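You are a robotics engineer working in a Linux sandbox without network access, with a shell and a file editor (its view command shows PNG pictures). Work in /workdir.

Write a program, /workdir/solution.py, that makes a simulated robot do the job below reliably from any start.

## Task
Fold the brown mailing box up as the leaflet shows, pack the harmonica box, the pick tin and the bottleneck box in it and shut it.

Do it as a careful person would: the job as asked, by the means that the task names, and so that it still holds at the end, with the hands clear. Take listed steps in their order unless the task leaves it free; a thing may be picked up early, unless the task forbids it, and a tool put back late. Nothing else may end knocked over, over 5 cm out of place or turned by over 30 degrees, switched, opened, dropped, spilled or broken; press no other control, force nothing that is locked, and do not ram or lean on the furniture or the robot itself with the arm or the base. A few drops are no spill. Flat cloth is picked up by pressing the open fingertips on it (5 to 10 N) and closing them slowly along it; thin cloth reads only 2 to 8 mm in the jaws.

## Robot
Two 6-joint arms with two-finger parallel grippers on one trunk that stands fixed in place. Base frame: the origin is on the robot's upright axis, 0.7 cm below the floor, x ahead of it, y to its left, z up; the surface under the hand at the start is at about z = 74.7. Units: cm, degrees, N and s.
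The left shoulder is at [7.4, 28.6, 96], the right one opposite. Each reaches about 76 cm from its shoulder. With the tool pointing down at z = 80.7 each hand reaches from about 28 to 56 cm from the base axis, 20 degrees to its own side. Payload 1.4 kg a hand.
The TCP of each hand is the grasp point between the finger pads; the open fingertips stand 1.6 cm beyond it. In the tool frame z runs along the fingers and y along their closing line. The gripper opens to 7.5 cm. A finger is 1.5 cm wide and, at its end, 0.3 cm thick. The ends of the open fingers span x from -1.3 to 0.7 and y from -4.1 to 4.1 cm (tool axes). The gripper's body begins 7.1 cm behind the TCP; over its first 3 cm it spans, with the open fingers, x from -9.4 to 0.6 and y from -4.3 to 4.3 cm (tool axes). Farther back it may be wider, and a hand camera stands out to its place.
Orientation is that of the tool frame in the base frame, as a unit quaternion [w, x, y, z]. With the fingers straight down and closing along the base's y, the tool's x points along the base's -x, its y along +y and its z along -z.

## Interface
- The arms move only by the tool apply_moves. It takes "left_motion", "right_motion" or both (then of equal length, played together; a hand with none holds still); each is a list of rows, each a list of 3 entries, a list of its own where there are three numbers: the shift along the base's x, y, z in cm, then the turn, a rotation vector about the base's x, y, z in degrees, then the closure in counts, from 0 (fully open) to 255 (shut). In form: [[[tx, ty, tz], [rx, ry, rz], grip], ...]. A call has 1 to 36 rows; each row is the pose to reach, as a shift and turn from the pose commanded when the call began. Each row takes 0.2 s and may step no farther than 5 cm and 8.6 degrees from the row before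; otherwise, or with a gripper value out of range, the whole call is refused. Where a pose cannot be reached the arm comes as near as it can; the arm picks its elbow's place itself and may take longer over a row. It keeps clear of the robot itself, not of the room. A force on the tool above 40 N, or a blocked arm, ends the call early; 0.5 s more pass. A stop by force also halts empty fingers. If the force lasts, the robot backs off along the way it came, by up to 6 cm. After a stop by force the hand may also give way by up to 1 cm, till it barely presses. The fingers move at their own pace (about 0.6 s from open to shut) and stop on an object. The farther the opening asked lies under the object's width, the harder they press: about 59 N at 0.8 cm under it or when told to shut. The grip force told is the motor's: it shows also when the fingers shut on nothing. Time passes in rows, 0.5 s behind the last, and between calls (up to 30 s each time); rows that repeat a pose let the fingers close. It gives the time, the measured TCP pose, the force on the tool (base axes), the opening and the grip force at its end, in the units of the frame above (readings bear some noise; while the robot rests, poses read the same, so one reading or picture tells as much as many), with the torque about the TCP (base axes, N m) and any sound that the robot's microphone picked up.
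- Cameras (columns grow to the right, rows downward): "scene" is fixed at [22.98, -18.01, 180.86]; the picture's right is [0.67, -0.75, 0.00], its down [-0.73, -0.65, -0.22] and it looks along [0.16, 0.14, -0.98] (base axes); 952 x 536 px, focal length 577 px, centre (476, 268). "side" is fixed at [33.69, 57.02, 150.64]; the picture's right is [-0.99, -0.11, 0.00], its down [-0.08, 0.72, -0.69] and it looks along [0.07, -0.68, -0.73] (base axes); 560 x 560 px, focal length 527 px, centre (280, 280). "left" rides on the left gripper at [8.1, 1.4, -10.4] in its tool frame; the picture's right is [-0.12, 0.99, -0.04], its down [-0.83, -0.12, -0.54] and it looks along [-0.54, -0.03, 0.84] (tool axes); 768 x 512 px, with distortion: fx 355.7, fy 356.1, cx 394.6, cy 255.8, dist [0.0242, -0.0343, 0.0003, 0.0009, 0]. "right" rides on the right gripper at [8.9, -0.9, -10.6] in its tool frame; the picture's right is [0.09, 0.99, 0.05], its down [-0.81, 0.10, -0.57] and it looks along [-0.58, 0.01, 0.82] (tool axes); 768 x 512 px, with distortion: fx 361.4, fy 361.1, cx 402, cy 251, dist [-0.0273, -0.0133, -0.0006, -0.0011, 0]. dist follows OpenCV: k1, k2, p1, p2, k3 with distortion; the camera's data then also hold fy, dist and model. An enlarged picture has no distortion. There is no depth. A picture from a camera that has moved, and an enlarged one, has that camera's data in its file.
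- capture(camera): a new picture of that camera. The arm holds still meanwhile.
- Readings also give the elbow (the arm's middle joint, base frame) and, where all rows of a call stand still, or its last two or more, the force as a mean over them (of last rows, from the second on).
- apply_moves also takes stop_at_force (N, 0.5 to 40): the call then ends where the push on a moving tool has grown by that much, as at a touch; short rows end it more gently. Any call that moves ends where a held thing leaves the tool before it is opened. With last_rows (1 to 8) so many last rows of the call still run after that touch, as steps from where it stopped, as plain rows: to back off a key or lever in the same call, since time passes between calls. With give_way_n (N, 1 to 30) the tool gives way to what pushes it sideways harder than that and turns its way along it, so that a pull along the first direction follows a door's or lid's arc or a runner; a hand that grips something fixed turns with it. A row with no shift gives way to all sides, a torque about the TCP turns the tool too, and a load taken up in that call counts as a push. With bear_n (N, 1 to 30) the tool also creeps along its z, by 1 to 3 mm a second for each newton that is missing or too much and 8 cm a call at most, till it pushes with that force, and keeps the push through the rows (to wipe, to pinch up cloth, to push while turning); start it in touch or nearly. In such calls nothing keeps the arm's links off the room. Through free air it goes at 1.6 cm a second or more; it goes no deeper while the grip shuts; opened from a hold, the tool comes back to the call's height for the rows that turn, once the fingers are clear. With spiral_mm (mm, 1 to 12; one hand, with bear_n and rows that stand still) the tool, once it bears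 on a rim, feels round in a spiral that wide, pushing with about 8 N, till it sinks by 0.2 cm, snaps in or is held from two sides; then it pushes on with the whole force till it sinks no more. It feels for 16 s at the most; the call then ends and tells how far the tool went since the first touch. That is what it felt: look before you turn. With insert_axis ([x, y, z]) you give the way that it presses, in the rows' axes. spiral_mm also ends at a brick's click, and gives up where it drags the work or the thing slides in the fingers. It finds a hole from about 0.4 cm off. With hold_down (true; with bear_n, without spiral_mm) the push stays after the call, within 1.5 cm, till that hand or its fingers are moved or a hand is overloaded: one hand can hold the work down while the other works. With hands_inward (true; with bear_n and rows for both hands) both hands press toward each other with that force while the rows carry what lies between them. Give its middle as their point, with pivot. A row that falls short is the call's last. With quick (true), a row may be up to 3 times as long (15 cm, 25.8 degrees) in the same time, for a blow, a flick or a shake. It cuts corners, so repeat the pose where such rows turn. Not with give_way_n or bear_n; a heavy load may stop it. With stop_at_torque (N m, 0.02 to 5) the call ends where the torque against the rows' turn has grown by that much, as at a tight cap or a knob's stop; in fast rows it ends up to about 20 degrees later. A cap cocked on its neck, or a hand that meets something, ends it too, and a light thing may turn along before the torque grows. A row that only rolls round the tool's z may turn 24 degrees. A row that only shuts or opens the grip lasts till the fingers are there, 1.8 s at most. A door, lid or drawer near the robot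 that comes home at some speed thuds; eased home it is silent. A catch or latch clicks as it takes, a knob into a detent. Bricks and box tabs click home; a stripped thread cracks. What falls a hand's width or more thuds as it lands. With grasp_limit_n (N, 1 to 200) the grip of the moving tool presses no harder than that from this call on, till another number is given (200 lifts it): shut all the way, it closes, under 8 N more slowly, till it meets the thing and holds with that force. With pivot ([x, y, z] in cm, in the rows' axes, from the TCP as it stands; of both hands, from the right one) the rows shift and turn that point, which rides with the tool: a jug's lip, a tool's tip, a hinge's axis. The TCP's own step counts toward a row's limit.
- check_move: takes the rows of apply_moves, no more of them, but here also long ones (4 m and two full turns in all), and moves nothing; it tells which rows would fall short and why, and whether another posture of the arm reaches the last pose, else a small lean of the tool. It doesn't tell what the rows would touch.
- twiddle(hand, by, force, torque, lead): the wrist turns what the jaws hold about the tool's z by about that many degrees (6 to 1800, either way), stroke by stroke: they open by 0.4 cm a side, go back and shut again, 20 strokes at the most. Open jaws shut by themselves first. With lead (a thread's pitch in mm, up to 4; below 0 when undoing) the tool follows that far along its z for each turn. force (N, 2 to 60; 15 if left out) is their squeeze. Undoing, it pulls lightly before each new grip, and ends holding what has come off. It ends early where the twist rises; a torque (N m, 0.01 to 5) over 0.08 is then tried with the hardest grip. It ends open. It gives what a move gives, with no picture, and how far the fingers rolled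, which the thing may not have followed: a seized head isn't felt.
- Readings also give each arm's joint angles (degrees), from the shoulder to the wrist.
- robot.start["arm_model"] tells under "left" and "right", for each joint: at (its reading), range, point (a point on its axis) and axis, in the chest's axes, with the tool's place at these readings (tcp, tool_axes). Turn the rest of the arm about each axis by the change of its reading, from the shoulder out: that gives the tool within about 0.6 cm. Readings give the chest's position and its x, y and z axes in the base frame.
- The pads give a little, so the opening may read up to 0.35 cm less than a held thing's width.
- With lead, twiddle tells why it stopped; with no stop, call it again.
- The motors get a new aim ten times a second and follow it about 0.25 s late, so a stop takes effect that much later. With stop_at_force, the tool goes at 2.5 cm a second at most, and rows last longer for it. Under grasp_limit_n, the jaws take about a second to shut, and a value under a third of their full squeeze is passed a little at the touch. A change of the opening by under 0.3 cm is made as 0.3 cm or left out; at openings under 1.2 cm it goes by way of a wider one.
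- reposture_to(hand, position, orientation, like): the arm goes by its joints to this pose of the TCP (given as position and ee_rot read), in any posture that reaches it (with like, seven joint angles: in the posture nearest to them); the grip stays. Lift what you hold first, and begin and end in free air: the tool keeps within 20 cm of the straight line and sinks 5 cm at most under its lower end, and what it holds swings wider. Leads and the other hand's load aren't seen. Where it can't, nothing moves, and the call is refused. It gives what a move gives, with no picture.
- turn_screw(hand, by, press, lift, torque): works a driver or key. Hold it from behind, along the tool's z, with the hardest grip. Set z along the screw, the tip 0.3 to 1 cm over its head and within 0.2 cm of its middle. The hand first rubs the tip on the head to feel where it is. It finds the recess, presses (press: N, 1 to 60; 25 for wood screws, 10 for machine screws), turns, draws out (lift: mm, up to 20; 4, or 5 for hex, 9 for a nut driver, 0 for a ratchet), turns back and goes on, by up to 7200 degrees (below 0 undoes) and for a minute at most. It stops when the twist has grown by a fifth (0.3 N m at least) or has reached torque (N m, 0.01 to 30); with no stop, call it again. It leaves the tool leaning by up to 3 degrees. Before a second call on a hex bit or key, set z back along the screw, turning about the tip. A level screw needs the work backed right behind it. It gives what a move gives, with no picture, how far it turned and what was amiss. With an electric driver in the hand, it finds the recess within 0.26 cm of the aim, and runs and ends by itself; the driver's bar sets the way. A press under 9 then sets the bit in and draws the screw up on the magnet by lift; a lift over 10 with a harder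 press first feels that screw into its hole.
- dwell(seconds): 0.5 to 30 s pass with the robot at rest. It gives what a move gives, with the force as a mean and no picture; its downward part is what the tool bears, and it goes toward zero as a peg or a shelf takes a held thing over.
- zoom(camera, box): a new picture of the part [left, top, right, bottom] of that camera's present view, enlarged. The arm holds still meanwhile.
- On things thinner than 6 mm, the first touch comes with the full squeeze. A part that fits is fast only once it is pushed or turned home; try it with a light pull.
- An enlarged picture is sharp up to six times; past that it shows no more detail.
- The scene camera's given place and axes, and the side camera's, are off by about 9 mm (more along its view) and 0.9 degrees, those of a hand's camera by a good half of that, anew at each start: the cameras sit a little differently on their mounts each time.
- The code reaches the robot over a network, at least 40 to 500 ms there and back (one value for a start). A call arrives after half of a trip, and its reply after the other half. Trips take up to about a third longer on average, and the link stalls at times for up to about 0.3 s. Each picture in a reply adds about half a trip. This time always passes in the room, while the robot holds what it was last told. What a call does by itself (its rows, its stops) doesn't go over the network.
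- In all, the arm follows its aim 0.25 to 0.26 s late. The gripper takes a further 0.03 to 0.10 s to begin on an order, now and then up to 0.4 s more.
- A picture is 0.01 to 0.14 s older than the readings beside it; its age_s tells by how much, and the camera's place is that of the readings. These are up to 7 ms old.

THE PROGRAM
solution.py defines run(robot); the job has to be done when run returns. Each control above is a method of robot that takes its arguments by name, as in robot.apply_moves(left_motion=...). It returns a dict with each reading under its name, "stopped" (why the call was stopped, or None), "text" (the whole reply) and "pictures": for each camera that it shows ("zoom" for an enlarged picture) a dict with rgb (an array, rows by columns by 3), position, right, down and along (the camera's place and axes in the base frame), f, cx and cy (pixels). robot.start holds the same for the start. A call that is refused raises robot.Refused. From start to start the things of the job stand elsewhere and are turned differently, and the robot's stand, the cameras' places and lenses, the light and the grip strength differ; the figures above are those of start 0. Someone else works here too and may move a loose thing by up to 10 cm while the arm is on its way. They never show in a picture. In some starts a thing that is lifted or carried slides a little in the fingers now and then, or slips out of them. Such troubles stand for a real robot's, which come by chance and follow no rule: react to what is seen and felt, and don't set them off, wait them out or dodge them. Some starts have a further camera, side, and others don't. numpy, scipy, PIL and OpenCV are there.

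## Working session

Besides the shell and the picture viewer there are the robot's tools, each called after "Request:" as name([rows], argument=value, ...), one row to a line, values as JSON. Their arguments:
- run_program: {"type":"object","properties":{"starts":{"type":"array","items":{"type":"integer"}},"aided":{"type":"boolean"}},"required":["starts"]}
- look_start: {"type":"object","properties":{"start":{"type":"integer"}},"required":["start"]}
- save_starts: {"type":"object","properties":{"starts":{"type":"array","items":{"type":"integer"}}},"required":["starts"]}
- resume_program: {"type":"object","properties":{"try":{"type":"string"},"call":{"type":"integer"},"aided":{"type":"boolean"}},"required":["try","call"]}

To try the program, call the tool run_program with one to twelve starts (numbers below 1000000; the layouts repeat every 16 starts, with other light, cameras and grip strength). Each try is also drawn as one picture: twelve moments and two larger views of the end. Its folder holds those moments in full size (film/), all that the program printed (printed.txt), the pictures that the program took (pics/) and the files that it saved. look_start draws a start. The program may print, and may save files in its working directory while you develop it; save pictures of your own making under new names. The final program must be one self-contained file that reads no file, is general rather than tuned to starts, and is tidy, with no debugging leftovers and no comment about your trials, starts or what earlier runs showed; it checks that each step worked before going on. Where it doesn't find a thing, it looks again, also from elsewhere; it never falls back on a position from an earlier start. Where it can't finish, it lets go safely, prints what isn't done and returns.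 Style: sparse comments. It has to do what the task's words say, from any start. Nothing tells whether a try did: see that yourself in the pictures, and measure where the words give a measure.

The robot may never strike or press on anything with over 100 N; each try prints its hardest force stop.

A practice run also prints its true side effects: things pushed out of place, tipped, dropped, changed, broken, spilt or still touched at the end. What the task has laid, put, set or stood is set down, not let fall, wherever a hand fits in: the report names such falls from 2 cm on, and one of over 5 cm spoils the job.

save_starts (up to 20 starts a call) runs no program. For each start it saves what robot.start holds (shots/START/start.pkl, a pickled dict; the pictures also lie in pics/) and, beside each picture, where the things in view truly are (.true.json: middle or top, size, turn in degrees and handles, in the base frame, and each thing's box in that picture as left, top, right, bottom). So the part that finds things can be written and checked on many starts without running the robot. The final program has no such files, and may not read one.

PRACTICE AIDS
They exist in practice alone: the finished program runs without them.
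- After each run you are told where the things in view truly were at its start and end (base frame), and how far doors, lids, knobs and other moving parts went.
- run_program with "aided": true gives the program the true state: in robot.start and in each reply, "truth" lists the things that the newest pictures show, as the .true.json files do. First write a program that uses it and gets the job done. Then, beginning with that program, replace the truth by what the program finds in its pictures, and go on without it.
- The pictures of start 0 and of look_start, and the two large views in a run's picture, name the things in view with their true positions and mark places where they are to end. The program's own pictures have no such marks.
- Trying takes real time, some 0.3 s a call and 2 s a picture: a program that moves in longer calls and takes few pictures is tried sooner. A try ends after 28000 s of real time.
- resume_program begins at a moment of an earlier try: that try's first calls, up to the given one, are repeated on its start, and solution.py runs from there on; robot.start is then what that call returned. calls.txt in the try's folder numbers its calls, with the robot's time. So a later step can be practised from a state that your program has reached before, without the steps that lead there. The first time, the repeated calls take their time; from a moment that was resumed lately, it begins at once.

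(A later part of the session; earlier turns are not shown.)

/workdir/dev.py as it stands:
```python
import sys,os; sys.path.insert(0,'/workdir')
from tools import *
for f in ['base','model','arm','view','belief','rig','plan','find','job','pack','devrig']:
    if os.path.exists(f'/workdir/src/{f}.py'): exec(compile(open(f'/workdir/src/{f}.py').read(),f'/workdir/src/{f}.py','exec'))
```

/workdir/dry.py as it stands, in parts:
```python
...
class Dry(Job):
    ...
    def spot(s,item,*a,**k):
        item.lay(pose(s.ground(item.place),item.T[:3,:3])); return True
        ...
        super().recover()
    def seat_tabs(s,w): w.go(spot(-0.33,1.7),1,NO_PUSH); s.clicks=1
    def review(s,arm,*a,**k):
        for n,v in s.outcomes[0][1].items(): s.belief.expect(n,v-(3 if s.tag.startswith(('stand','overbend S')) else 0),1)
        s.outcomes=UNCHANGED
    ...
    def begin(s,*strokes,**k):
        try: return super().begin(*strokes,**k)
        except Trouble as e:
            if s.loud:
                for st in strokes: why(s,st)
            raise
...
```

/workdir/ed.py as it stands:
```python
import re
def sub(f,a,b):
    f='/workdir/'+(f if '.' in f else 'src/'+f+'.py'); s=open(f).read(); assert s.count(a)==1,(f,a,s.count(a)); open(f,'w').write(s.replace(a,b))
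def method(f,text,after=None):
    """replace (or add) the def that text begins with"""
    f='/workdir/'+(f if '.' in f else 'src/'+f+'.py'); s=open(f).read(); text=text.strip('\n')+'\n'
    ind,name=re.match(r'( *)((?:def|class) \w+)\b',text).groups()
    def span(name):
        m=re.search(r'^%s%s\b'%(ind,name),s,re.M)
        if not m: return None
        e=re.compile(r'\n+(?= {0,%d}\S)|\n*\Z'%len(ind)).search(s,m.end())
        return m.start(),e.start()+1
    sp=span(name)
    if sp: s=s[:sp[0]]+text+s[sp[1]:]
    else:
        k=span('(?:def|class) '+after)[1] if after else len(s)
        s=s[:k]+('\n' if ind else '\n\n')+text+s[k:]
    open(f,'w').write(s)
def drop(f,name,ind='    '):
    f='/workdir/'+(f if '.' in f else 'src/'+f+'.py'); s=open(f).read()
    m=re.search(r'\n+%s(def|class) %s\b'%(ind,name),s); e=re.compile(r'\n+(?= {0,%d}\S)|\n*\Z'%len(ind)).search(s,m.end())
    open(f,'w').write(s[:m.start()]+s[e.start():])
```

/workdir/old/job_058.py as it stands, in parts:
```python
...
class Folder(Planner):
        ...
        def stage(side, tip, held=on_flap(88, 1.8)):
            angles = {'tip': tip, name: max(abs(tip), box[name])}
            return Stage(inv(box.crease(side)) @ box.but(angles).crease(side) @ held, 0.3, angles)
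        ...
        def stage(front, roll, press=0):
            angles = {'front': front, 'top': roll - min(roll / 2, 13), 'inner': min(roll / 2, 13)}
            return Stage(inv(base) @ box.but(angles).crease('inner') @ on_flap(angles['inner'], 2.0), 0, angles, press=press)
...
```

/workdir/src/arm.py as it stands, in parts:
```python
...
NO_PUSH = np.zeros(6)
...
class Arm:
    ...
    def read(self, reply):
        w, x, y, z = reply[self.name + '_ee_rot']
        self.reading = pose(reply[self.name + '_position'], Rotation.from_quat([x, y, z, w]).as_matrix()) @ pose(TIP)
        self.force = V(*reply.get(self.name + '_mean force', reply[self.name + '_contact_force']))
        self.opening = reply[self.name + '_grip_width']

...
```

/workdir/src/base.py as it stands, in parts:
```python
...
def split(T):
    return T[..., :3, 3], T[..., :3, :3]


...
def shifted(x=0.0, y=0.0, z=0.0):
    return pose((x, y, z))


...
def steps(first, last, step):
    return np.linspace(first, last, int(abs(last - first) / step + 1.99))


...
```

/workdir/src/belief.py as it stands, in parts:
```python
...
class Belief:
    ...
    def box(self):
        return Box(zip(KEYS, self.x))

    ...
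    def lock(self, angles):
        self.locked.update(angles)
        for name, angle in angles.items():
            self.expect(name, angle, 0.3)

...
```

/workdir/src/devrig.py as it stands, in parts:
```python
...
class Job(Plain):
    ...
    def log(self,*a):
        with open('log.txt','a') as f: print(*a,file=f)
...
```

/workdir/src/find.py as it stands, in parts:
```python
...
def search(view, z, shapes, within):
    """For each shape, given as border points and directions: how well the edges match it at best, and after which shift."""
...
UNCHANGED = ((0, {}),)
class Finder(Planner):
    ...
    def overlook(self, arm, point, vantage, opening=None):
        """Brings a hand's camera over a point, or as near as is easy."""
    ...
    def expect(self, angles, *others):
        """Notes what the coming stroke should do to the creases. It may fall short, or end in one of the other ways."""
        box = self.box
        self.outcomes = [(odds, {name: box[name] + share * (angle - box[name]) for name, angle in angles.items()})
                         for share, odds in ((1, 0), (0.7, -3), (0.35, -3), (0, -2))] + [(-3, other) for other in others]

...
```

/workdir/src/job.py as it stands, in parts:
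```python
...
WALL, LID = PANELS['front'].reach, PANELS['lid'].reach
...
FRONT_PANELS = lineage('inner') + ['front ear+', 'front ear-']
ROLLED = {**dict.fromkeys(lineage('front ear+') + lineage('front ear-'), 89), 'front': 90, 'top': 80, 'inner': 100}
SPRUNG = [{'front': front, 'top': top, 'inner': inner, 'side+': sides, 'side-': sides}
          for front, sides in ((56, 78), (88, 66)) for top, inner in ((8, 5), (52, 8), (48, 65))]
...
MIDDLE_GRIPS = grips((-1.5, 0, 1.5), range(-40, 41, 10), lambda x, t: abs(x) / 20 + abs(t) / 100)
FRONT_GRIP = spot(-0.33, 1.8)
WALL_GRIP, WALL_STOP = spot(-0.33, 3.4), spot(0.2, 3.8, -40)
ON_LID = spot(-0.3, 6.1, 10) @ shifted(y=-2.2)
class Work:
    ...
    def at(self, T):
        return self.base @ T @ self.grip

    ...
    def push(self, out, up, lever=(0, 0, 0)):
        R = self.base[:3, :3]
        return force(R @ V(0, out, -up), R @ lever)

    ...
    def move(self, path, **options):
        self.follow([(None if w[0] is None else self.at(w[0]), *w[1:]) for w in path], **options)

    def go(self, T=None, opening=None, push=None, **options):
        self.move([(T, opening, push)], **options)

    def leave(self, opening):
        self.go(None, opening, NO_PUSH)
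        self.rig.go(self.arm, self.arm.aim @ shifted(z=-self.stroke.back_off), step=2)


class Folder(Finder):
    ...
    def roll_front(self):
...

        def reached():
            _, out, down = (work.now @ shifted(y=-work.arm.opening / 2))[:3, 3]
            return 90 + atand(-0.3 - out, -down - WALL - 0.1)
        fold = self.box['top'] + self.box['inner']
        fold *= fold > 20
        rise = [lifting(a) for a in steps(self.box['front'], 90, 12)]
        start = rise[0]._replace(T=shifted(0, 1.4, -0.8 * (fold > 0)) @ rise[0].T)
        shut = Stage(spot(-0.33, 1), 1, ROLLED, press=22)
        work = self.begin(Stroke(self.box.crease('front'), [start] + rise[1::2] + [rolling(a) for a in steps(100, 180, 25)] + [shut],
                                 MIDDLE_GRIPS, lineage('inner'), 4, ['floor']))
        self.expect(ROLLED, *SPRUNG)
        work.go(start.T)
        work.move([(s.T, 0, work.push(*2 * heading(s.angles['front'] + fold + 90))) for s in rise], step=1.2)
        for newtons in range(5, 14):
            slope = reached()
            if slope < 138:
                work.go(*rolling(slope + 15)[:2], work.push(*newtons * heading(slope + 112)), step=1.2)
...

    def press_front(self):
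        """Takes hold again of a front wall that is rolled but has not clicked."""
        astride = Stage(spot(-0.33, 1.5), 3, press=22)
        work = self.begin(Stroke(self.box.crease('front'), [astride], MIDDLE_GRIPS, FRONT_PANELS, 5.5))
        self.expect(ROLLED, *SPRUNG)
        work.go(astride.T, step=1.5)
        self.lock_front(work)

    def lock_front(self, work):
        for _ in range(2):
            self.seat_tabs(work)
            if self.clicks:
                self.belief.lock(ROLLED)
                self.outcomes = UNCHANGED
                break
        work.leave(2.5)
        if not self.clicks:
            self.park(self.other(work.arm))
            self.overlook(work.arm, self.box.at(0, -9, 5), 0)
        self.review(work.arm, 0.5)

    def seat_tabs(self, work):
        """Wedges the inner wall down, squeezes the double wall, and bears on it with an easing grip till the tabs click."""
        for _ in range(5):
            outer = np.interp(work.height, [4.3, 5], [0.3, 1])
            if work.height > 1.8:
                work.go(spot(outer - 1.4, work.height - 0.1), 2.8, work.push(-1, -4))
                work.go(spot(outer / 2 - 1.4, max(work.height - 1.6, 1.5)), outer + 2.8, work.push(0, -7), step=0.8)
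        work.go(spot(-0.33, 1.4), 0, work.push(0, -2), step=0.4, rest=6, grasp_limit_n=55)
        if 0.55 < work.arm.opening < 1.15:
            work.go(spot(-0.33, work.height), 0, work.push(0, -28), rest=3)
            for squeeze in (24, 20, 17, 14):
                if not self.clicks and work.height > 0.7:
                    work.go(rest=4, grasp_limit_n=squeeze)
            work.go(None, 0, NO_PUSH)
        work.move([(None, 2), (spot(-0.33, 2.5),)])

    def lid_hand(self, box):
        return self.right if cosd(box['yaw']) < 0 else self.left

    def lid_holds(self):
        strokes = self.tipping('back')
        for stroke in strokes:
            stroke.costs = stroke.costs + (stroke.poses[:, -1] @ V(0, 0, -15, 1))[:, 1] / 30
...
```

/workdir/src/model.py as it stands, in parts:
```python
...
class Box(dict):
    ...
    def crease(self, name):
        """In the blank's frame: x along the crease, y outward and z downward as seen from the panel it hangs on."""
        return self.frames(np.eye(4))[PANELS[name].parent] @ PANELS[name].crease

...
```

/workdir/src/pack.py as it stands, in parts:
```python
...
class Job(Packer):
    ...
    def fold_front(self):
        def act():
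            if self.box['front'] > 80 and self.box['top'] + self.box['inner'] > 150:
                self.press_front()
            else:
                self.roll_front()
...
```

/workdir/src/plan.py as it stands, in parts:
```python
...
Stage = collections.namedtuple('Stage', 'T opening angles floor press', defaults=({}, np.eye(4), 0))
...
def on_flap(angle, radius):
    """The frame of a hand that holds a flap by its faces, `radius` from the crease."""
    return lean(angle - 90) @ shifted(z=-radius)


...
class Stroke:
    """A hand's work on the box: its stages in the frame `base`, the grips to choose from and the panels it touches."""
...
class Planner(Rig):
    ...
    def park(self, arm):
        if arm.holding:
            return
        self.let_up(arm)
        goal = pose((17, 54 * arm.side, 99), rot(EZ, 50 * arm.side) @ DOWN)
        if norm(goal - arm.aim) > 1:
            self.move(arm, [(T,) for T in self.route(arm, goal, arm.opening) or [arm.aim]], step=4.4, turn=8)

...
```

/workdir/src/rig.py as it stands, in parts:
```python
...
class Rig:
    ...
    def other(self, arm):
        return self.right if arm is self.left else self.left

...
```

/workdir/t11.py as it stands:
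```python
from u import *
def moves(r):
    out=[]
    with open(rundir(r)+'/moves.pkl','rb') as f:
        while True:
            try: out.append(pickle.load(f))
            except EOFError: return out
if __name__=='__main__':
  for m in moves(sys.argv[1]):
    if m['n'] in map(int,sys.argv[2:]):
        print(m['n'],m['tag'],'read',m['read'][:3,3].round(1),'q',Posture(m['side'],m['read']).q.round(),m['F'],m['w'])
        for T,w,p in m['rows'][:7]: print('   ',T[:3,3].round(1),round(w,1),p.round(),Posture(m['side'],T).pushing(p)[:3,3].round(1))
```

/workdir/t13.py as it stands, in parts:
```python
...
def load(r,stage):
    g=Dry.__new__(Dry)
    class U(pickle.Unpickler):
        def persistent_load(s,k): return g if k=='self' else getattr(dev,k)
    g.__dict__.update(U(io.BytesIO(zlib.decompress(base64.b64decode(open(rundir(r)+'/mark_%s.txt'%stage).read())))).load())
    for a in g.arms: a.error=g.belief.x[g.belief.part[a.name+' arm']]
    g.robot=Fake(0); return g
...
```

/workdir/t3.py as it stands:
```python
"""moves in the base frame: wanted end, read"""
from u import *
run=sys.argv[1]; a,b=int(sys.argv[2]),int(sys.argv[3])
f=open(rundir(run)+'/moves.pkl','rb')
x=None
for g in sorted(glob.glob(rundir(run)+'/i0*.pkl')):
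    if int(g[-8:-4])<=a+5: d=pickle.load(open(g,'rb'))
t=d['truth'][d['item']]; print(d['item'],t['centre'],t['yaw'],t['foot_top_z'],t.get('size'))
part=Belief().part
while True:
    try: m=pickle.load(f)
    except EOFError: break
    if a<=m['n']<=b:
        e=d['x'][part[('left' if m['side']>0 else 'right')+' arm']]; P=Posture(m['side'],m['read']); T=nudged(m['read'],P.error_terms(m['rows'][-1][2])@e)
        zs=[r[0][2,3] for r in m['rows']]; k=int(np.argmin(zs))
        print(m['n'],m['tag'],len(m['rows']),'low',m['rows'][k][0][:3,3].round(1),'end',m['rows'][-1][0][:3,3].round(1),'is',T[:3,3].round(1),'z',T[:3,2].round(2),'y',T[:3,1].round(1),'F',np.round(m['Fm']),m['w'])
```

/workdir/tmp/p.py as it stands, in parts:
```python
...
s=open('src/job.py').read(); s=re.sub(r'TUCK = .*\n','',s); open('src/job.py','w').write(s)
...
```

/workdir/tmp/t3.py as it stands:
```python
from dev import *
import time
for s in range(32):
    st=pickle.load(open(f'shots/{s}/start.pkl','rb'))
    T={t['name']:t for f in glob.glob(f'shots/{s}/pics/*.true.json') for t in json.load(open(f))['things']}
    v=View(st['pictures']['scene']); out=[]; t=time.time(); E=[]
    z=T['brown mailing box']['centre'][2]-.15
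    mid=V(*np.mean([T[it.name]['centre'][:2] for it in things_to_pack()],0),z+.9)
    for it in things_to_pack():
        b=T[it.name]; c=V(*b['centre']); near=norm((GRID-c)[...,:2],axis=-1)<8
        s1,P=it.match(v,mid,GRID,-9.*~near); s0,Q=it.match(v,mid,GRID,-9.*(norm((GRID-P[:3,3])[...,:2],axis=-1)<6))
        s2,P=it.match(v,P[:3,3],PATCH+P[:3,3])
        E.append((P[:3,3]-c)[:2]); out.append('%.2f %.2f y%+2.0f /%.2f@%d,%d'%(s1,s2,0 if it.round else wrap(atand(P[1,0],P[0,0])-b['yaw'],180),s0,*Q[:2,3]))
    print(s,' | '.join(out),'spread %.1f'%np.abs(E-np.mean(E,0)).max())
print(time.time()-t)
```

```bash
cd /workdir && ./ll 088_start24 210 222 190; echo; ./ll 088_start24 253 277 190; echo; grep -n "roll_front" runs/088_start25/log.txt; grep "roll_front" runs/088_start25/long.txt | cut -c1-150
```

```text
[210]  | L[1.4 -22.7 5.0] F[-1 -0 2] w0.0
[212]  | L[1.4 -22.7 5.0] F[-1 1 0] w0.0 | R[-0.2 8.1 4.2] F[0 1 2] w0.0
[213]  | L[1.4 -22.7 5.0] F[-0 1 1] w0.0
[214]  | L[1.6 -22.5 4.7] F[1 1 1] w0.0
[215]  | L[1.6 -19.9 2.0] F[-2 -1 0] w0.0
[216] S-=78 S+=80 FE-=88 FE+=88 F=85 T=6 I=5 | L[1.7 -9.2 9.1] F[1 -2 1] w0.0
[217] FE-=102 FE+=104 F=93 T=12 I=10 | L[1.6 -7.6 9.1] F[7 -6 0] w0.8
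[218] FE-=106 FE+=108 T=28 I=13 | L[1.7 -7.1 8.2] F[2 -4 2] w2.5
[219] FE+=105 T=50 | L[1.6 -6.8 6.8] F[-1 2 7] w3.6
[220] S-=82 S+=82 T=61 | L[1.7 -6.9 6.0] F[-0 1 7] w3.6
[221] S-=87 S+=87 FE-=89 FE+=89 F=80 T=81 I=18 | L[1.6 -7.7 5.2] F[-3 2 8] w3.6
[222] S-=89 S+=89 F=73 T=89 | L[1.6 -8.3 5.0] F[-5 4 13] w3.6

[253]  | L[1.5 -10.1 10.7] F[7 -1 -0] w0.0
[255]  | L[1.4 -10.1 10.7] F[2 0 1] w0.0 | R[-0.2 9.0 3.6] F[-1 -2 1] w0.0
[256]  | L[1.4 -10.1 10.7] F[2 0 -1] w0.0
[257]  | L[1.4 -10.0 6.8] F[5 -2 1] w0.0
[258] S-=89 S+=88 FE-=113 FE+=113 F=77 T=61 I=48 | L[1.6 -6.3 5.1] F[1 -2 4] w0.0
[259] FE-=87 FE+=87 F=55 T=64 I=54 | L[1.5 -6.8 5.3] F[-2 3 3] w3.5
[260] F=48 | L[1.5 -7.5 5.1] F[2 4 11] w3.5
[261] S-=85 S+=85 FE-=78 FE+=78 F=13 T=71 I=58 | L[2.4 -11.0 3.0] F[-5 0 -0] w3.5
[262] FE-=96 FE+=96 F=24 T=79 | L[2.4 -9.5 3.4] F[-0 -4 2] w3.5
[263] FE-=92 FE+=92 F=20 | L[2.4 -9.6 3.2] F[4 -6 4] w2.9
[264] FE-=94 FE+=94 F=8 T=98 I=75 | L[2.4 -9.5 1.2] F[-3 0 3] w3.2
[265] FE-=91 FE+=91 F=6 T=92 I=82 | L[2.4 -8.8 1.3] F[-1 1 1] w0.2
[266] S-=82 F=10 T=87 I=76 | L[2.1 -8.4 2.2] F[-1 1 -1] w2.0
[267] T=90 | L[2.1 -8.0 1.8] F[3 -2 3] w2.8
[268] F=8 T=94 I=83 | L[2.1 -8.0 1.0] F[0 1 2] w3.1
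[269] FE-=78 F=18 T=57 I=46 | L[2.1 -8.7 1.0] F[-0 1 -1] w0.2
[270] FE+=81 | L[2.1 -9.0 1.9] F[-0 -1 -1] w2.0
[271] FE+=78 | L[1.8 -8.9 2.3] F[0 -0 -2] w2.5
[272]  | L[1.6 -8.8 6.5] F[-5 1 -1] w2.5
[273]  | L[1.6 -8.8 6.4] F[-1 -0 -0] w2.5 | R[-0.2 8.8 3.4] F[-2 -1 -1] w0.0
[274]  | L[1.6 -8.8 6.4] F[-1 0 -1] w2.5
[275]  | L[0.0 -9.0 17.0] F[-2 -0 -1] w2.5

22:   !! [228] roll_front heard: click, click
23:[234] roll_front: S-=89 S+=89 FE-=90 FE+=90 F=90 T=80 I=100
[204] roll_front:  | L[1.5 -22.2 5.7] F[-0 -1 2] w0.0
[206] roll_front:  | L[1.6 -22.1 5.8] F[-0 1 -0] w0.0 | R[0.1 7.8 4.3] F[1 0 1] w0.0
[207] roll_front:  | L[1.6 -22.1 5.8] F[1 -1 0] w0.0
[208] roll_front:  | L[1.6 -22.2 5.6] F[4 2 3] w0.0
[209] roll_front:  | L[1.4 -22.4 5.5] F[2 1 1] w0.0
[210] roll_front:  | L[1.4 -19.6 2.8] F[-1 -1 1] w0.0
[211] roll_front: S-=78 S+=78 FE-=89 FE+=89 F=86 T=6 I=5 | L[1.5 -9.1 9.4] F[2 -3 -1] w0.0
[212] roll_front: FE-=105 FE+=104 F=93 T=13 I=11 | L[1.5 -7.6 9.1] F[2 -4 1] w1.0
[213] roll_front: FE-=108 FE+=107 T=32 I=13 | L[1.5 -6.8 8.2] F[-1 -3 3] w2.6
[214] roll_front: S-=82 S+=82 T=58 | L[1.3 -6.9 6.2] F[3 -3 5] w3.5
[215] roll_front: S-=84 S+=84 FE-=103 FE+=103 F=89 T=67 I=21 | L[1.3 -7.0 5.4] F[2 -0 9] w3.5
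[216] roll_front: S-=90 S+=90 FE-=89 FE+=89 F=71 T=92 I=16 | L[1.3 -8.5 5.1] F[0 3 16] w3.5
[217] roll_front:  | L[1.5 -8.2 5.1] F[2 -6 10] w3.5
[218] roll_front: F=75 I=12 | L[1.5 -8.3 5.2] F[-3 1 2] w2.8
[219] roll_front: F=77 I=15 | L[1.5 -8.3 4.9] F[0 -1 12] w3.7
[220] roll_front: F=80 | L[1.5 -8.4 5.0] F[1 -2 5] w2.8
[221] roll_front: F=84 I=25 | L[1.5 -8.3 4.4] F[-1 -1 11] w3.5
[222] roll_front: F=88 T=93 I=18 | L[1.5 -7.8 4.4] F[3 -4 2] w2.9
[223] roll_front: F=90 T=98 I=33 | L[1.4 -7.6 3.0] F[2 -0 6] w3.2
[224] roll_front: I=40 | L[1.4 -7.7 2.9] F[-5 2 5] w2.8
[225] roll_front: I=50 | L[1.4 -7.7 1.4] F[1 0 5] w3.2
[226] roll_front: S-=88 S+=88 T=71 I=109 | L[1.4 -8.7 1.3] F[-2 2 -0] w0.8
[227] roll_front:  | L[1.6 -8.8 1.2] F[-1 1 27] w0.8
[228] roll_front: T=80 I=100 | L[1.5 -8.8 1.1] F[-1 1 26] w0.9
[229] roll_front:  | L[1.4 -8.7 1.2] F[-3 1 -1] w0.9
[230] roll_front:  | L[1.7 -8.9 2.4] F[-0 -1 -1] w2.0
[231] roll_front:  | L[1.6 -8.8 2.5] F[1 -1 -1] w2.5
[232] roll_front:  | L[1.6 -8.9 6.5] F[-1 0 -1] w2.5
```

```bash
cd /workdir && cat > t14.py <<'EOF'
"""roll_front summaries: heights/openings of the rolling hand per call"""
import sys,glob,re
for r in sys.argv[1].split(','):
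  for d in sorted(glob.glob(f'/workdir/runs/{r}*')):
    try: L=[l for l in open(d+'/long.txt') if re.search(r'(roll|press)_front',l)]
    except: continue
    if not L: continue
    clicks=set(re.findall(r'!! \[(\d+)\].*click',open(d+'/log.txt').read()))
    out=[];on=False
    for l in L:
        m=[x for x in re.findall(r'[LR]\[(\S+) (\S+) (\S+)\] F\[\S+ \S+ (\S+)\] w(\S+)',l) if float(x[1])<0]
        if not m: continue
        x,y,z,f,w=m[0]; n=l[1:l.index(']')]
        on=on or (float(w)>2 and float(z)<5.6)
        if on: out.append('%s/%s%s'%(z,w,'*'*(n in clicks)))
        if n in clicks: break
    print(d[14:],' '.join(out[1:int(sys.argv[2]) if len(sys.argv)>2 else 30]))
EOF
./py t14.py 083,084,085,088
```

```text
083_start0 4.1/3.6 3.9/3.6 3.8/2.9 2.2/2.9 2.0/2.9 1.1/3.1 1.2/0.8 1.3/0.8 1.2/0.9 0.9/0.9*
083_start1 3.3/3.5 3.4/3.5 3.3/2.7 2.2/3.1 2.2/2.8 2.1/3.0 2.1/2.7 1.9/3.0 1.9/2.7 1.8/3.0 1.4/0.0 1.9/2.0 1.6/0.0 1.9/2.0 2.2/2.5 6.2/2.5
083_start10 4.3/3.6 3.7/3.5 3.6/2.9 2.1/2.8 2.1/2.8 1.4/2.9 1.5/0.8 1.4/0.8 1.4/0.9 1.3/0.9*
083_start12 5.2/3.5 5.3/3.5 5.2/2.9 4.1/3.8 4.0/2.9 2.6/2.9 2.4/2.8 1.6/3.1 1.6/0.8 1.8/0.8 1.7/0.9 1.7/0.9*
083_start13 5.1/3.6 5.1/3.6 5.1/2.9 4.4/3.7 4.5/2.9 3.3/3.2 3.3/2.7 3.3/2.7 1.1/3.1 1.1/0.8 1.1/0.8 1.0/0.9 1.0/0.9 1.0/0.9*
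083_start2 4.5/3.5 4.1/3.5 3.9/2.9 2.5/3.2 2.3/2.6 2.3/2.6 1.3/2.9 1.3/0.9 1.2/0.8 1.2/0.9 1.1/0.9*
083_start3 5.0/3.5 5.0/3.5 5.0/2.9 3.9/3.6 3.9/2.9 2.5/3.2 2.5/2.8 1.7/3.1 1.7/0.9 1.6/0.9 1.5/0.9 1.5/0.9*
083_start5 4.0/3.6 3.7/3.5 3.6/2.9 1.9/2.9 1.7/2.8 1.2/3.1 1.3/0.8 1.1/0.8 1.1/0.9 1.0/0.9*
083_start6 5.1/3.6 5.0/3.6 5.0/3.6 5.0/2.9 4.3/3.6 4.4/2.9 3.0/3.2 2.9/2.9 1.9/2.9 1.8/1.5 1.7/2.0 1.6/0.8 1.6/0.8 1.6/3.4 7.2/3.4 7.2/3.4 7.2/3.4 9.2/0.0 15.0/0.0 15.0/0.0
083_start9 5.1/3.5 5.1/3.5 5.1/2.9 4.7/3.7 4.7/2.9 3.9/3.2 4.0/2.9 2.4/2.8 2.2/2.7 1.3/3.1 1.2/0.8 1.2/0.8 1.2/0.9 1.1/0.9*
084_start0 5.4/3.5 5.4/2.8 5.2/3.8 5.2/2.8 3.5/3.8 3.4/2.9 1.7/3.2 1.6/0.8 1.7/0.8 1.7/0.9 1.3/0.9*
084_start1 5.0/3.5 5.0/3.5 5.1/2.8 3.5/3.7 3.5/2.9 2.0/3.2 1.9/2.7 1.5/3.1 1.5/0.8 1.3/0.8 1.2/0.9 0.9/0.9*
084_start10 5.1/3.5 5.1/3.5 5.1/2.8 4.9/3.6 5.0/2.8 4.8/3.6 4.9/2.8 4.2/3.4 4.3/2.9 3.3/3.1 3.3/2.7 1.6/3.1 1.5/0.8 1.5/0.8 1.5/0.9 1.4/0.9*
084_start11 5.3/3.5 5.3/3.5 5.2/2.8 3.5/3.8 3.5/2.9 1.7/3.2 1.7/0.8 1.8/0.8 1.8/0.9 1.7/0.9*
084_start13 5.2/3.6 5.3/2.8 5.0/3.7 5.2/2.8 4.7/3.8 4.8/2.8 3.5/3.4 3.5/2.8 1.9/3.1 1.7/2.6 1.2/3.1 1.3/0.8 1.2/0.8 1.2/0.9 1.1/0.9 1.1/0.9*
084_start15 5.0/3.6 5.1/3.6 5.1/2.8 4.9/3.6 5.0/2.8 4.4/3.6 4.4/2.9 3.2/3.2 3.1/2.9 1.5/3.2 1.1/0.8 1.0/0.8 0.9/0.9 1.0/0.9*
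084_start2 5.3/3.5 5.3/2.8 4.9/3.8 5.0/2.8 3.5/3.6 3.5/2.9 1.9/2.9 1.8/1.7 1.9/2.0 1.8/0.9 1.8/0.8 1.7/0.9*
084_start3 5.3/3.4 5.4/2.9 5.2/3.7 5.3/2.9 4.8/3.7 4.8/2.9 3.0/3.5 2.9/2.7 1.5/3.1 1.5/0.9 1.1/0.9 1.0/0.9 1.0/0.9*
084_start6 5.3/3.5 5.3/2.8 5.0/3.8 5.2/2.8 3.6/3.7 3.6/2.7 2.1/3.1 2.1/2.8 1.1/3.1 1.2/0.8 1.1/0.8 1.0/0.9 1.0/0.9 1.0/0.9*
084_start8 5.1/3.5 5.0/3.5 5.1/2.8 4.7/3.7 4.9/2.8 4.1/3.3 4.1/2.9 2.4/3.1 2.2/2.7 1.4/3.1 1.4/0.9 1.3/0.8 1.2/0.9 1.2/0.9*
084_start9 5.1/3.6 5.1/3.6 5.1/2.8 4.9/3.8 5.0/2.8 4.8/3.6 4.9/2.8 3.9/3.4 3.9/2.9 2.6/3.2 2.4/2.8 1.6/2.9 1.5/0.8 1.6/0.8 1.5/0.9 1.5/0.9*
085_start0 5.3/3.5 5.2/2.8 5.0/3.8 5.1/2.9 3.7/3.7 3.6/2.9 1.8/2.9 1.8/0.9 2.0/0.9 1.9/0.9*
085_start1 4.9/3.5 4.9/3.5 5.0/2.8 3.8/3.5 3.8/2.9 2.3/3.0 2.3/2.7 1.3/3.1 1.3/0.8 1.1/0.8 1.1/0.9 0.7/0.9*
085_start10 5.0/3.6 5.0/3.6 5.0/2.8 4.9/3.6 5.0/2.8 4.8/3.6 5.0/2.8 4.6/3.6 4.7/2.8 4.1/3.3 4.1/2.8 2.9/3.1 2.8/1.5 3.0/1.9 2.8/2.8 1.0/3.1 1.1/0.8 1.0/0.8 0.9/0.9 0.9/0.9*
085_start11 5.2/3.6 5.1/2.8 5.0/3.8 5.1/2.8 4.5/3.5 4.5/2.8 3.1/3.1 3.1/2.9 1.2/3.2 1.1/0.8 1.4/0.8 1.3/0.9 1.3/0.9*
085_start13 5.3/3.5 5.3/2.8 5.1/3.8 5.2/2.8 4.4/3.8 4.5/2.9 3.2/3.2 3.2/2.9 1.0/3.2 1.0/0.8 1.0/0.8 1.0/0.9 1.0/0.9 0.9/0.9*
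085_start15 5.6/2.8 5.4/3.8 5.6/2.8 5.4/3.8 5.1/0.0 5.0/2.0 5.3/2.8 5.1/3.6 5.2/2.9 4.2/3.8 4.3/2.8 2.9/3.2 2.9/2.8 1.3/3.2 2.6/0.9 2.4/1.0 0.4/0.0 0.5/0.0 0.5/0.0 2.1/0.0 2.1/2.0 2.2/2.5 6.1/2.5 6.0/2.5 6.0/2.5 16.6/2.5 9.7/0.0 9.8/0.0 9.8/0.0
085_start2 5.0/3.6 5.0/3.6 5.1/2.8 4.8/3.6 4.9/2.8 4.2/3.5 4.3/2.9 3.0/3.2 3.0/2.9 1.3/2.8 1.2/0.8 1.0/0.8 1.0/0.9 0.9/0.9*
085_start3 5.2/3.5 5.2/3.5 5.2/2.9 4.8/3.8 4.9/2.9 4.1/3.4 4.2/2.9 2.7/2.9 2.6/2.9 1.6/3.0 1.5/0.9 1.5/0.9 1.5/0.9 1.4/0.9*
085_start6 5.1/3.6 5.1/3.6 5.2/2.8 4.5/3.7 4.6/2.9 3.2/3.2 3.2/2.8 3.1/2.8 3.1/2.8 1.5/3.1 1.5/0.8 1.5/0.8 1.4/0.9 1.4/0.9*
085_start8 4.8/3.5 4.9/3.5 4.9/2.8 3.6/3.5 3.5/2.9 2.1/2.9 2.0/2.8 1.3/3.1 1.4/0.8 1.0/0.8 1.0/0.9 1.0/0.9*
085_start9 5.2/3.5 5.2/2.8 5.1/3.7 5.2/2.8 5.1/3.8 5.2/2.8 5.0/3.7 5.1/2.9 4.7/3.6 4.8/2.8 3.8/3.4 3.6/1.3 3.6/2.0 3.5/2.8 1.2/3.2 1.1/0.8 1.0/0.8 1.0/0.9 1.0/0.9 0.9/0.9*
088_start17 5.2/3.5 5.2/3.5 5.2/2.8 3.5/3.8 3.5/2.8 1.8/3.1 1.8/1.6 1.9/2.0 1.9/0.8 1.7/0.8 1.7/0.9 1.7/0.9*
088_start19 4.3/3.5 4.2/2.8 2.6/2.9 2.6/2.8 1.1/3.1 1.2/0.8 1.2/0.8 1.1/0.9 1.0/0.9*
088_start20 5.1/3.5 5.1/3.5 5.2/2.8 4.7/3.8 4.8/2.8 3.6/3.3 3.6/2.9 1.8/3.1 1.6/0.8 1.4/0.8 1.3/0.9*
088_start21 4.8/3.5 4.8/3.5 4.9/2.9 3.7/3.5 3.7/2.9 1.9/2.9 1.8/2.8 1.1/3.1 1.3/0.8 1.1/0.8 1.1/0.9 1.0/0.9 0.9/0.9*
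088_start22 5.3/3.5 5.3/2.8 4.2/3.8 4.1/2.9 2.6/3.0 2.5/2.7 1.2/3.2 1.2/0.8 1.2/0.8 1.2/0.8 1.2/0.8 1.2/0.9 0.9/0.9*
088_start23 5.2/3.4 5.2/3.4 5.1/2.9 5.0/3.7 5.1/2.9 5.0/3.6 5.1/2.9 4.8/3.7 4.9/2.8 4.3/3.4 4.4/2.9 3.2/3.2 3.0/1.5 3.1/2.0 2.9/2.8 1.1/3.1 1.0/0.8 1.0/0.8 1.0/0.9 0.9/0.9*
088_start24 5.0/3.6 5.0/3.5 5.1/2.8 4.7/3.6 4.8/2.9 4.4/3.3 4.6/3.0 4.4/3.0 4.6/3.0 4.4/3.0 4.6/3.0 4.4/3.0 4.3/1.0 4.2/1.0 4.2/1.0 4.2/1.0 4.2/1.0 4.2/1.0 4.6/1.0 4.1/2.0 4.0/2.8 2.0/3.1 2.0/1.4 2.1/2.0 2.2/2.5 6.3/2.5 6.4/2.5 6.4/2.5 16.9/2.5
088_start25 5.1/3.5 5.1/3.5 5.2/2.8 4.9/3.7 5.0/2.8 4.4/3.5 4.4/2.9 3.0/3.2 2.9/2.8 1.4/3.2 1.3/0.8 1.2/0.8 1.1/0.9*
088_start28 5.1/3.5 5.1/2.8 4.9/3.8 5.0/2.8 4.4/3.7 4.5/2.9 3.1/3.2 3.1/2.7 1.6/3.1 1.6/0.9 1.7/0.9 1.7/0.9 1.6/0.9 1.6/0.9*
088_start29 5.2/3.5 5.2/3.5 5.2/2.8 3.4/3.8 3.4/2.8 3.4/2.8 3.4/2.8 1.8/3.1 1.7/0.8 1.7/0.8 1.7/0.9*
088_start30 5.0/3.5 5.0/3.5 5.1/2.8 4.8/3.7 5.0/2.8 4.6/3.5 4.6/2.9 3.6/3.3 3.5/2.8 1.9/3.1 1.9/0.9 1.8/0.9 1.8/0.9 1.7/0.9*
088_start31 5.1/3.5 5.1/3.5 5.1/2.9 4.9/3.6 5.0/2.9 4.0/3.6 4.1/2.9 2.5/3.2 2.4/2.9 1.3/3.1 1.4/0.9 1.3/0.9 1.2/0.9 1.1/0.9*
```

```bash
cd /workdir && cat > tmp/e.py <<'EOF'
from ed import *
method('job','''    def press_front(self):
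        """Takes hold again of a front wall that is rolled but has not clicked, and stands it up."""
        def astride(front):
            return Stage(on_flap(front, WALL - 1.2) @ shifted(y=-1.3), 3.6, {'front': front})
        rise = [astride(a) for a in steps(self.box['front'], 93, 12)]
        work = self.begin(Stroke(self.box.crease('front'), rise + [PRESSED], MIDDLE_GRIPS, FRONT_PANELS, 4, ['floor']))
        self.expect(ROLLED, *SPRUNG)
        work.move([stage[:2] for stage in rise], step=1)
        self.lock_front(work)
''')
method('job','''    def lock_front(self, work):
        for _ in range(5):
            if not self.seat_tabs(work) or self.clicks:
                break
        work.leave(2.5)
        if self.clicks:
            self.belief.lock(ROLLED)
            self.outcomes = UNCHANGED
        else:
            self.park(self.other(work.arm))
            self.overlook(work.arm, self.box.at(0, -9, 5), 0)
        self.review(work.arm, 0.5)
''')
method('job','''    def seat_tabs(self, work):
        """Wedges the inner wall down, squeezes the double wall, and bears on it with an easing grip till the tabs click.

        Tells whether the jaws are still astride the wall.
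        """
        for newtons in (7, 8, 10, 12, 14):
            outer = np.interp(work.height, [4.3, 5], [0.3, 1])
            if work.height > 1.8:
                work.go(spot(outer - 1.4, work.height - 0.1), 2.8, work.push(-1, -4))
                work.go(spot(outer / 2 - 1.4, max(work.height - 1.6, 1.5)), outer + 2.8,
                        work.push(0, -newtons if work.height > 3.8 else -7), step=0.8)
        work.go(spot(-0.33, max(work.height - 1.5, 1.4)), 0, work.push(0, -2), step=0.4, rest=6, grasp_limit_n=55)
        astride = work.arm.opening > 0.55 or work.height > 4
        if 0.55 < work.arm.opening < 1.15 and work.height < 3:
            work.go(spot(-0.33, work.height), 0, work.push(0, -28), rest=3)
            for squeeze in (24, 20, 17, 14):
                if not self.clicks and work.height > 0.7:
                    work.go(rest=4, grasp_limit_n=squeeze)
            work.go(None, 0, NO_PUSH)
        work.move([(None, 2), (spot(-0.33, max(work.height, 2.5)),)])
        return astride
''')
sub('job',"""        shut = Stage(spot(-0.33, 1), 1, ROLLED, press=22)
""","")
sub('job',"steps(100, 180, 25)] + [shut],","steps(100, 180, 25)] + [PRESSED],")
sub('job',"FRONT_GRIP = spot(-0.33, 1.8)\n","FRONT_GRIP, PRESSED = spot(-0.33, 1.8), Stage(spot(-0.33, 1), 1, ROLLED, press=22)\n")
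sub('pack',"if self.box['front'] > 80 and self.box['top'] + self.box['inner'] > 150:","if self.box['top'] + self.box['inner'] > 85:")
EOF
./py tmp/e.py; sed -i 's/def seat_tabs(s,w): w.go(spot(-0.33,1.7),1,NO_PUSH); s.clicks=1/def seat_tabs(s,w): w.go(spot(-0.33,1.7),1,NO_PUSH); s.clicks=1; return True/' dry.py; cat at.py; ./lg 088_start29 130 'MARK fold_wings' | cut -c1-110 | grep -v "spot harm\|spot bott" | head -70
```

```text
"""at.py RUN N [RUN N ...] -> tmp/at.py: restores belief and arms as they were after call N"""
from t11 import *
import base64, zlib
S=[]
for r,n in zip(sys.argv[1::2],map(int,sys.argv[2::2])):
    D='/workdir/runs/'+r
    f=[f for f in sorted(glob.glob(D+'/f*.pkl')) if int(f[-8:-4])>n][0]; d=pickle.load(open(f,'rb'))
    M=[m for m in moves(r) if m['n']<=n]
    t=float(open(D+'/calls.txt').read().split('\n')[n-1].split()[1])
    S.append((t,n,d['before'],{s:[(m['sent'],m['rows'][-1]) for m in M if m['side']==s][-1] for s in(1,-1)}))
open('/workdir/tmp/at.py','w').write('''
_init=Job.__init__
def _i(g,robot):
    _init(g,robot); t,g.n,(x,C),A=min(pickle.loads(zlib.decompress(base64.b64decode(%r))),key=lambda s:abs(s[0]-robot.start['t']))
    g.belief.x[:],g.belief.C=x,C; g.call('dwell',seconds=0.5)
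    for a in g.arms: a.sent,(T,a.wanted_opening,a.push)=A[a.side]; a.wanted=a.as_read(T,a.push) if a.push.any() else a.sent
Job.__init__=_i
'''%base64.b64encode(zlib.compress(pickle.dumps(S))).decode())
runs/088_start29
   [380] spot pick sc [ 74.1 -18.9  75.9] err [0.1 1.  0.4]  
[405] pack harm: 
[412] pack harm: 
   [417] spot pick ri+sc [ 76.5 -22.3  75.8] err [-0.2  0.7  0.3]  
   MISHAP draw the pick tin has moved
[423] draw: 
[448] pack bott: 
[456] pack bott: 
   [461] spot pick ri+sc [ 76.5 -21.7  75.9] err [-0.2  1.3  0.4]  
   [470] spot pick sc+ri [ 72.9 -16.8  75.9] err [-0.1  1.5  0.4]  
   [473] spot pick ri+sc [ 71.8 -18.2  75.9] err [-1.2  0.1  0.4]  
   !! [478] draw stopped in row 1 (right hand): the held thing left the tool; the commanded pose is now the me
   [483] spot pick sc+ri [ 74.7 -17.   75.9] err [0.1 1.  0.4]  
   [487] spot pick ri+sc [ 74.5 -17.4  75.9] err [-0.1  0.6  0.4]  
   [496] spot pick sc+ri [ 74.  -19.1  75.9] err [-0.1  0.4  0.4]  
   [499] spot pick ri+sc [ 74.  -18.8  75.9] err [-0.1  0.7  0.4]  
   [508] spot pick sc+ri [ 73.4 -20.7  75.9] err [-0.1  0.3  0.4]  
   [511] spot pick ri+sc [ 72.1 -20.7  75.9] err [-1.4  0.3  0.4]  
   [520] spot pick sc+ri [ 75.4 -20.5  75.9] err [0.2 1.1 0.4]  
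   [523] spot pick ri+sc [ 75.3 -21.2  75.9] err [0.1 0.4 0.4]  
   [531] spot pick sc+ri [ 74.8 -18.1  75.9] err [-0.2  0.7  0.4]  
   [534] spot pick ri+sc [ 74.8 -18.2  75.9] err [-0.2  0.6  0.4]  
   [542] spot pick sc+ri [ 74.3 -20.   75.9] err [-0.   0.4  0.4]  
   [545] spot pick ri+sc [ 74.2 -19.8  75.9] err [-0.1  0.6  0.4]  
   [554] spot pick sc+ri [ 73.6 -21.8  75.9] err [-0.1  0.3  0.4]  
   [557] spot pick ri+sc [ 72.3 -21.7  75.9] err [-1.4  0.4  0.4]  
   [566] spot pick sc+ri [ 75.6 -21.4  75.9] err [0.2 1.1 0.4]  
   [569] spot pick ri+sc [ 75.4 -22.2  75.9] err [-0.   0.3  0.4]  
   [578] spot pick sc+ri [ 75.1 -19.4  75.9] err [-0.2  0.6  0.4]  
   [581] spot pick ri+sc [ 75.3 -19.7  75.9] err [-0.   0.3  0.4]  
   [590] spot pick sc+ri [ 74.8 -16.7  75.9] err [-0.2  0.6  0.4]  
   [593] spot pick ri+sc [ 74.8 -16.6  75.9] err [-0.2  0.7  0.4]  
   [601] spot pick sc+ri [ 74.3 -18.5  75.9] err [-0.1  0.4  0.4]  
   [604] spot pick ri+sc [ 74.3 -18.3  75.9] err [-0.1  0.6  0.4]  
   [613] spot pick sc+ri [ 73.7 -20.2  75.9] err [-0.1  0.3  0.4]  
   [616] spot pick ri+sc [ 73.8 -20.   75.9] err [-0.   0.5  0.4]  
   [624] spot pick sc+ri [ 72.4 -20.1  75.9] err [-0.2  0.6  0.4]  
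   [627] spot pick ri+sc [ 71.4 -20.8  75.9] err [-1.2 -0.1  0.4]  
   [636] spot pick sc+ri [ 74.4 -19.7  75.9] err [0.1 1.  0.4]  
   [639] spot pick ri+sc [ 74.2 -20.   75.9] err [-0.1  0.7  0.4]  
   [647] spot pick sc+ri [ 71.8 -25.7  75.9] err [0.1 0.4 0.4]  
   [650] spot pick ri+sc [ 71.3 -25.7  75.9] err [-0.4  0.4  0.4]  
   !! [655] draw stopped in row 5 (right hand): the held thing left the tool; the commanded pose is now the me
   [660] spot pick sc+ri [ 74.1 -26.6  75.9] err [0.3 1.  0.4]  
   [664] spot pick ri+sc [ 72.6 -27.1  75.9] err [-1.2  0.5  0.4]  
   [673] spot pick sc+ri [ 75.8 -26.5  75.9] err [0.2 1.1 0.4]  
   [676] spot pick ri+sc [ 75.4 -26.4  75.9] err [-0.2  1.2  0.4]  
   [685] spot pick sc+ri [ 71.7 -20.8  75.9] err [-0.2  1.5  0.4]  
TROUBLE draw Trouble('the pick tin is not in the box')
```

```bash
cd /workdir && ./py t3.py 088_start29 381 400 | cut -c1-170; ./lg 088_start29 130 'MARK fold_wings' | head -12; cat tools.py | head -40
```

```text
harmonica box [72.6, -12.1, 76.9] 165.0 [75.5, 78.2] [11.1, 3.5, 2.6]
382 draw 26 low [68.9 -7.5 85.3] end [68.9 -7.5 85.3] is [69.  -7.6 85.7] z [ 0.75  0.22 -0.63] y [-0.5 -0.3 -0.8] F [2. 0. 2.] 0.0
385 draw 2 low [71.2 -6.7 81. ] end [71.2 -6.7 81. ] is [71.  -6.9 81. ] z [ 0.75  0.19 -0.63] y [-0.6 -0.3 -0.8] F [-6. -3.  2.] 0.0
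386 draw 1 low [71.4 -6.6 80.9] end [71.4 -6.6 80.9] is [71.5 -6.7 81.4] z [ 0.76  0.19 -0.62] y [-0.6 -0.3 -0.8] F [-4. -2.  0.] 0.0
387 draw 1 low [71.1 -6.7 80.5] end [71.1 -6.7 80.5] is [71.2 -6.8 80.8] z [ 0.75  0.19 -0.63] y [-0.6 -0.3 -0.8] F [ 8.  4. -2.] 0.0
388 draw 4 low [71.2 -6.7 77.5] end [71.2 -6.7 77.5] is [71.2 -6.8 77.8] z [ 0.75  0.19 -0.63] y [-0.6 -0.3 -0.8] F [4. 2. 1.] 0.0
389 draw 6 low [71.2 -6.7 77.5] end [71.2 -6.7 77.5] is [71.2 -6.8 77.8] z [ 0.75  0.19 -0.63] y [-0.6 -0.3 -0.8] F [-1. -0.  1.] 0.0
390 draw 14 low [ 68.3 -14.2  77.5] end [ 68.3 -14.2  77.5] is [ 68.3 -13.4  77.6] z [ 0.76  0.21 -0.62] y [-0.5 -0.3 -0.8] F [ 3.  2. -1.] 0.0
391 draw 7 low [ 68.3 -14.2  77.5] end [ 68.3 -14.2  85.5] is [ 68.  -13.8  84.9] z [ 0.75  0.2  -0.63] y [-0.6 -0.3 -0.8] F [ 2.  1. -3.] 0.0
394 pack harm 13 low [ 68.2 -15.6  85.4] end [ 68.  -15.8  86.3] is [ 68.  -15.6  86.6] z [ 0.78  0.09 -0.62] y [-0.3  0.9 -0.2] F [-2. -1.  1.] 5.25
397 pack harm 3 low [ 69.9 -15.8  80.5] end [ 69.9 -15.8  80.5] is [ 69.7 -15.7  80.6] z [ 0.77  0.06 -0.63] y [-0.2  0.9 -0.2] F [-4. -2.  1.] 5.25
398 pack harm 1 low [ 70.2 -15.8  80.4] end [ 70.2 -15.8  80.4] is [ 70.1 -15.6  80.6] z [ 0.77  0.06 -0.63] y [-0.2  0.9 -0.2] F [-3.  0.  0.] 5.25
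399 pack harm 1 low [ 70.1 -15.9  80.2] end [ 70.1 -15.9  80.2] is [ 70.  -15.5  80.5] z [ 0.78  0.06 -0.63] y [-0.2  0.9 -0.2] F [-6. -3.  2.] 5.25
400 pack harm 4 low [ 69.9 -15.8  77. ] end [ 69.9 -15.8  77. ] is [ 70.  -15.7  77.4] z [ 0.78  0.05 -0.63] y [-0.2  0.9 -0.2] F [1. 0. 1.] 5.25
runs/088_start29
   [379] spot harm sc [ 72.7 -11.2  75.9] err [0.1 0.9 0.4] +2 
   [380] spot pick sc [ 74.1 -18.9  75.9] err [0.1 1.  0.4]  
   [381] spot bott sc [ 74.2 -27.2  75.9] err [0.2 1.  0.4] +2 
   [384] spot harm ri+sc [ 72.6 -11.2  75.9] err [-0.   0.9  0.4] -1 
   [393] spot harm sc+ri [ 71.7 -15.   75.9] err [-0.3  0.8  0.4] +2 
   [396] spot harm ri+sc [ 71.3 -15.3  75.9] err [-0.7  0.5  0.4] -0 
[405] pack harm: 
[412] pack harm: 
   [414] spot harm sc+ri [43.9 -0.7 75.2] err [0.7 0.4 0.2] +1 
   [417] spot pick ri+sc [ 76.5 -22.3  75.8] err [-0.2  0.7  0.3]  
   MISHAP draw the pick tin has moved
import numpy as np, cv2, json, glob, pickle, sys, os
def lastrun(k=1): return sorted(glob.glob('/workdir/runs/*'),key=lambda f:(int(os.path.basename(f).split('_')[0]),os.path.getmtime(f)))[-k]
def load(f):
    c=json.load(open(f[:-4]+'.json')); c={k:(np.array(v) if isinstance(v,list) else v) for k,v in c.items()}
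    c['rgb']=cv2.imread(f)[:,:,::-1].copy(); return c
_c={}
def pic(run,n):
    if run not in _c:
        fs=sorted([f for f in glob.glob(f'{run}/pics/*.png') if not os.path.basename(f).startswith('000_')],key=lambda f:int(os.path.basename(f).split('_')[0]))
        S=pickle.load(open(run+'/shots.pkl','rb')); _c[run]=dict(zip([s['n'] for s in S],fs[-len(S):]))
    return load(_c[run][n])
def proj(c,P):
    d=np.asarray(P,float)-c['position']; z=d@c['along']; x=d@c['right']/z; y=d@c['down']/z
    if 'dist' in c:
        k1,k2,p1,p2,k3=c['dist']; r=x*x+y*y; s=1+k1*r+k2*r*r+k3*r**3
        x,y=x*s+2*p1*x*y+p2*(r+2*x*x),y*s+p1*(r+2*y*y)+2*p2*x*y
    return np.stack([c['cx']+c['f']*x,c['cy']+c.get('fy',c['f'])*y],-1)
def sheet(ims,cols,h,out,labels=None):
    T=[]
    for i,im in enumerate(ims):
        im=cv2.resize(im,(int(im.shape[1]*h/im.shape[0]),h),interpolation=cv2.INTER_AREA)
        if labels: 
            cv2.putText(im,labels[i],(3,16),0,0.55,(0,0,0),3); cv2.putText(im,labels[i],(3,16),0,0.55,(255,255,255),1)
        T.append(im)
    rows=[np.hstack(T[i:i+cols]) for i in range(0,len(T),cols)]
    W=max(r.shape[1] for r in rows)
    cv2.imwrite(out,np.vstack([np.pad(r,((0,2),(0,W-r.shape[1]),(0,0))) for r in rows]))
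if __name__=='__main__':
    import argparse
    a=argparse.ArgumentParser(); a.add_argument('-r',default=None); a.add_argument('-t',default=''); a.add_argument('-c',type=int,default=4); a.add_argument('-H',type=int,default=330); a.add_argument('-n',default=None); a.add_argument('-g',type=float,default=1.0)
    a=a.parse_args(); run=lastrun() if a.r is None else (lastrun(int(a.r)) if a.r.isdigit() and len(a.r)<3 else sorted(glob.glob(f'/workdir/runs/{a.r}*'))[0])
    import re
    S=pickle.load(open(run+'/shots.pkl','rb')); ims=[];lab=[]
    for s in S:
        if not re.search(a.t,s['tag']): continue
        if a.n and not eval(a.n,{'n':s['n']}): continue
        im=cv2.imread(run+'/v%04d.jpg'%s['n'])
        if s['cam']=='scene' and not s['tag'].startswith('full'): im=im[:,178:774]
        if a.g!=1: im=(255*(im/255.)**a.g).astype(np.uint8)
        ims.append(im.copy()); lab.append(f"{s['n']} {s['tag']}")
```

```bash
cd /workdir && python3 - <<'EOF'
import cv2,numpy as np,pickle
D='runs/088_start29/'
S=pickle.load(open(D+'shots.pkl','rb'))
ns=[s['n'] for s in S if s['cam']=='right' and (382<s['n']<392 or 471<=s['n']<=473 or 485<=s['n']<=487 or 509<=s['n']<=511)]
print(ns)
ims=[cv2.imread(D+'v%04d.jpg'%n) for n in ns[:4]]
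cv2.imwrite('tmp/v.png',np.vstack([np.hstack(ims[:2]),np.hstack(ims[2:4])]))
EOF
```

```text
[383, 472, 486, 510]
```

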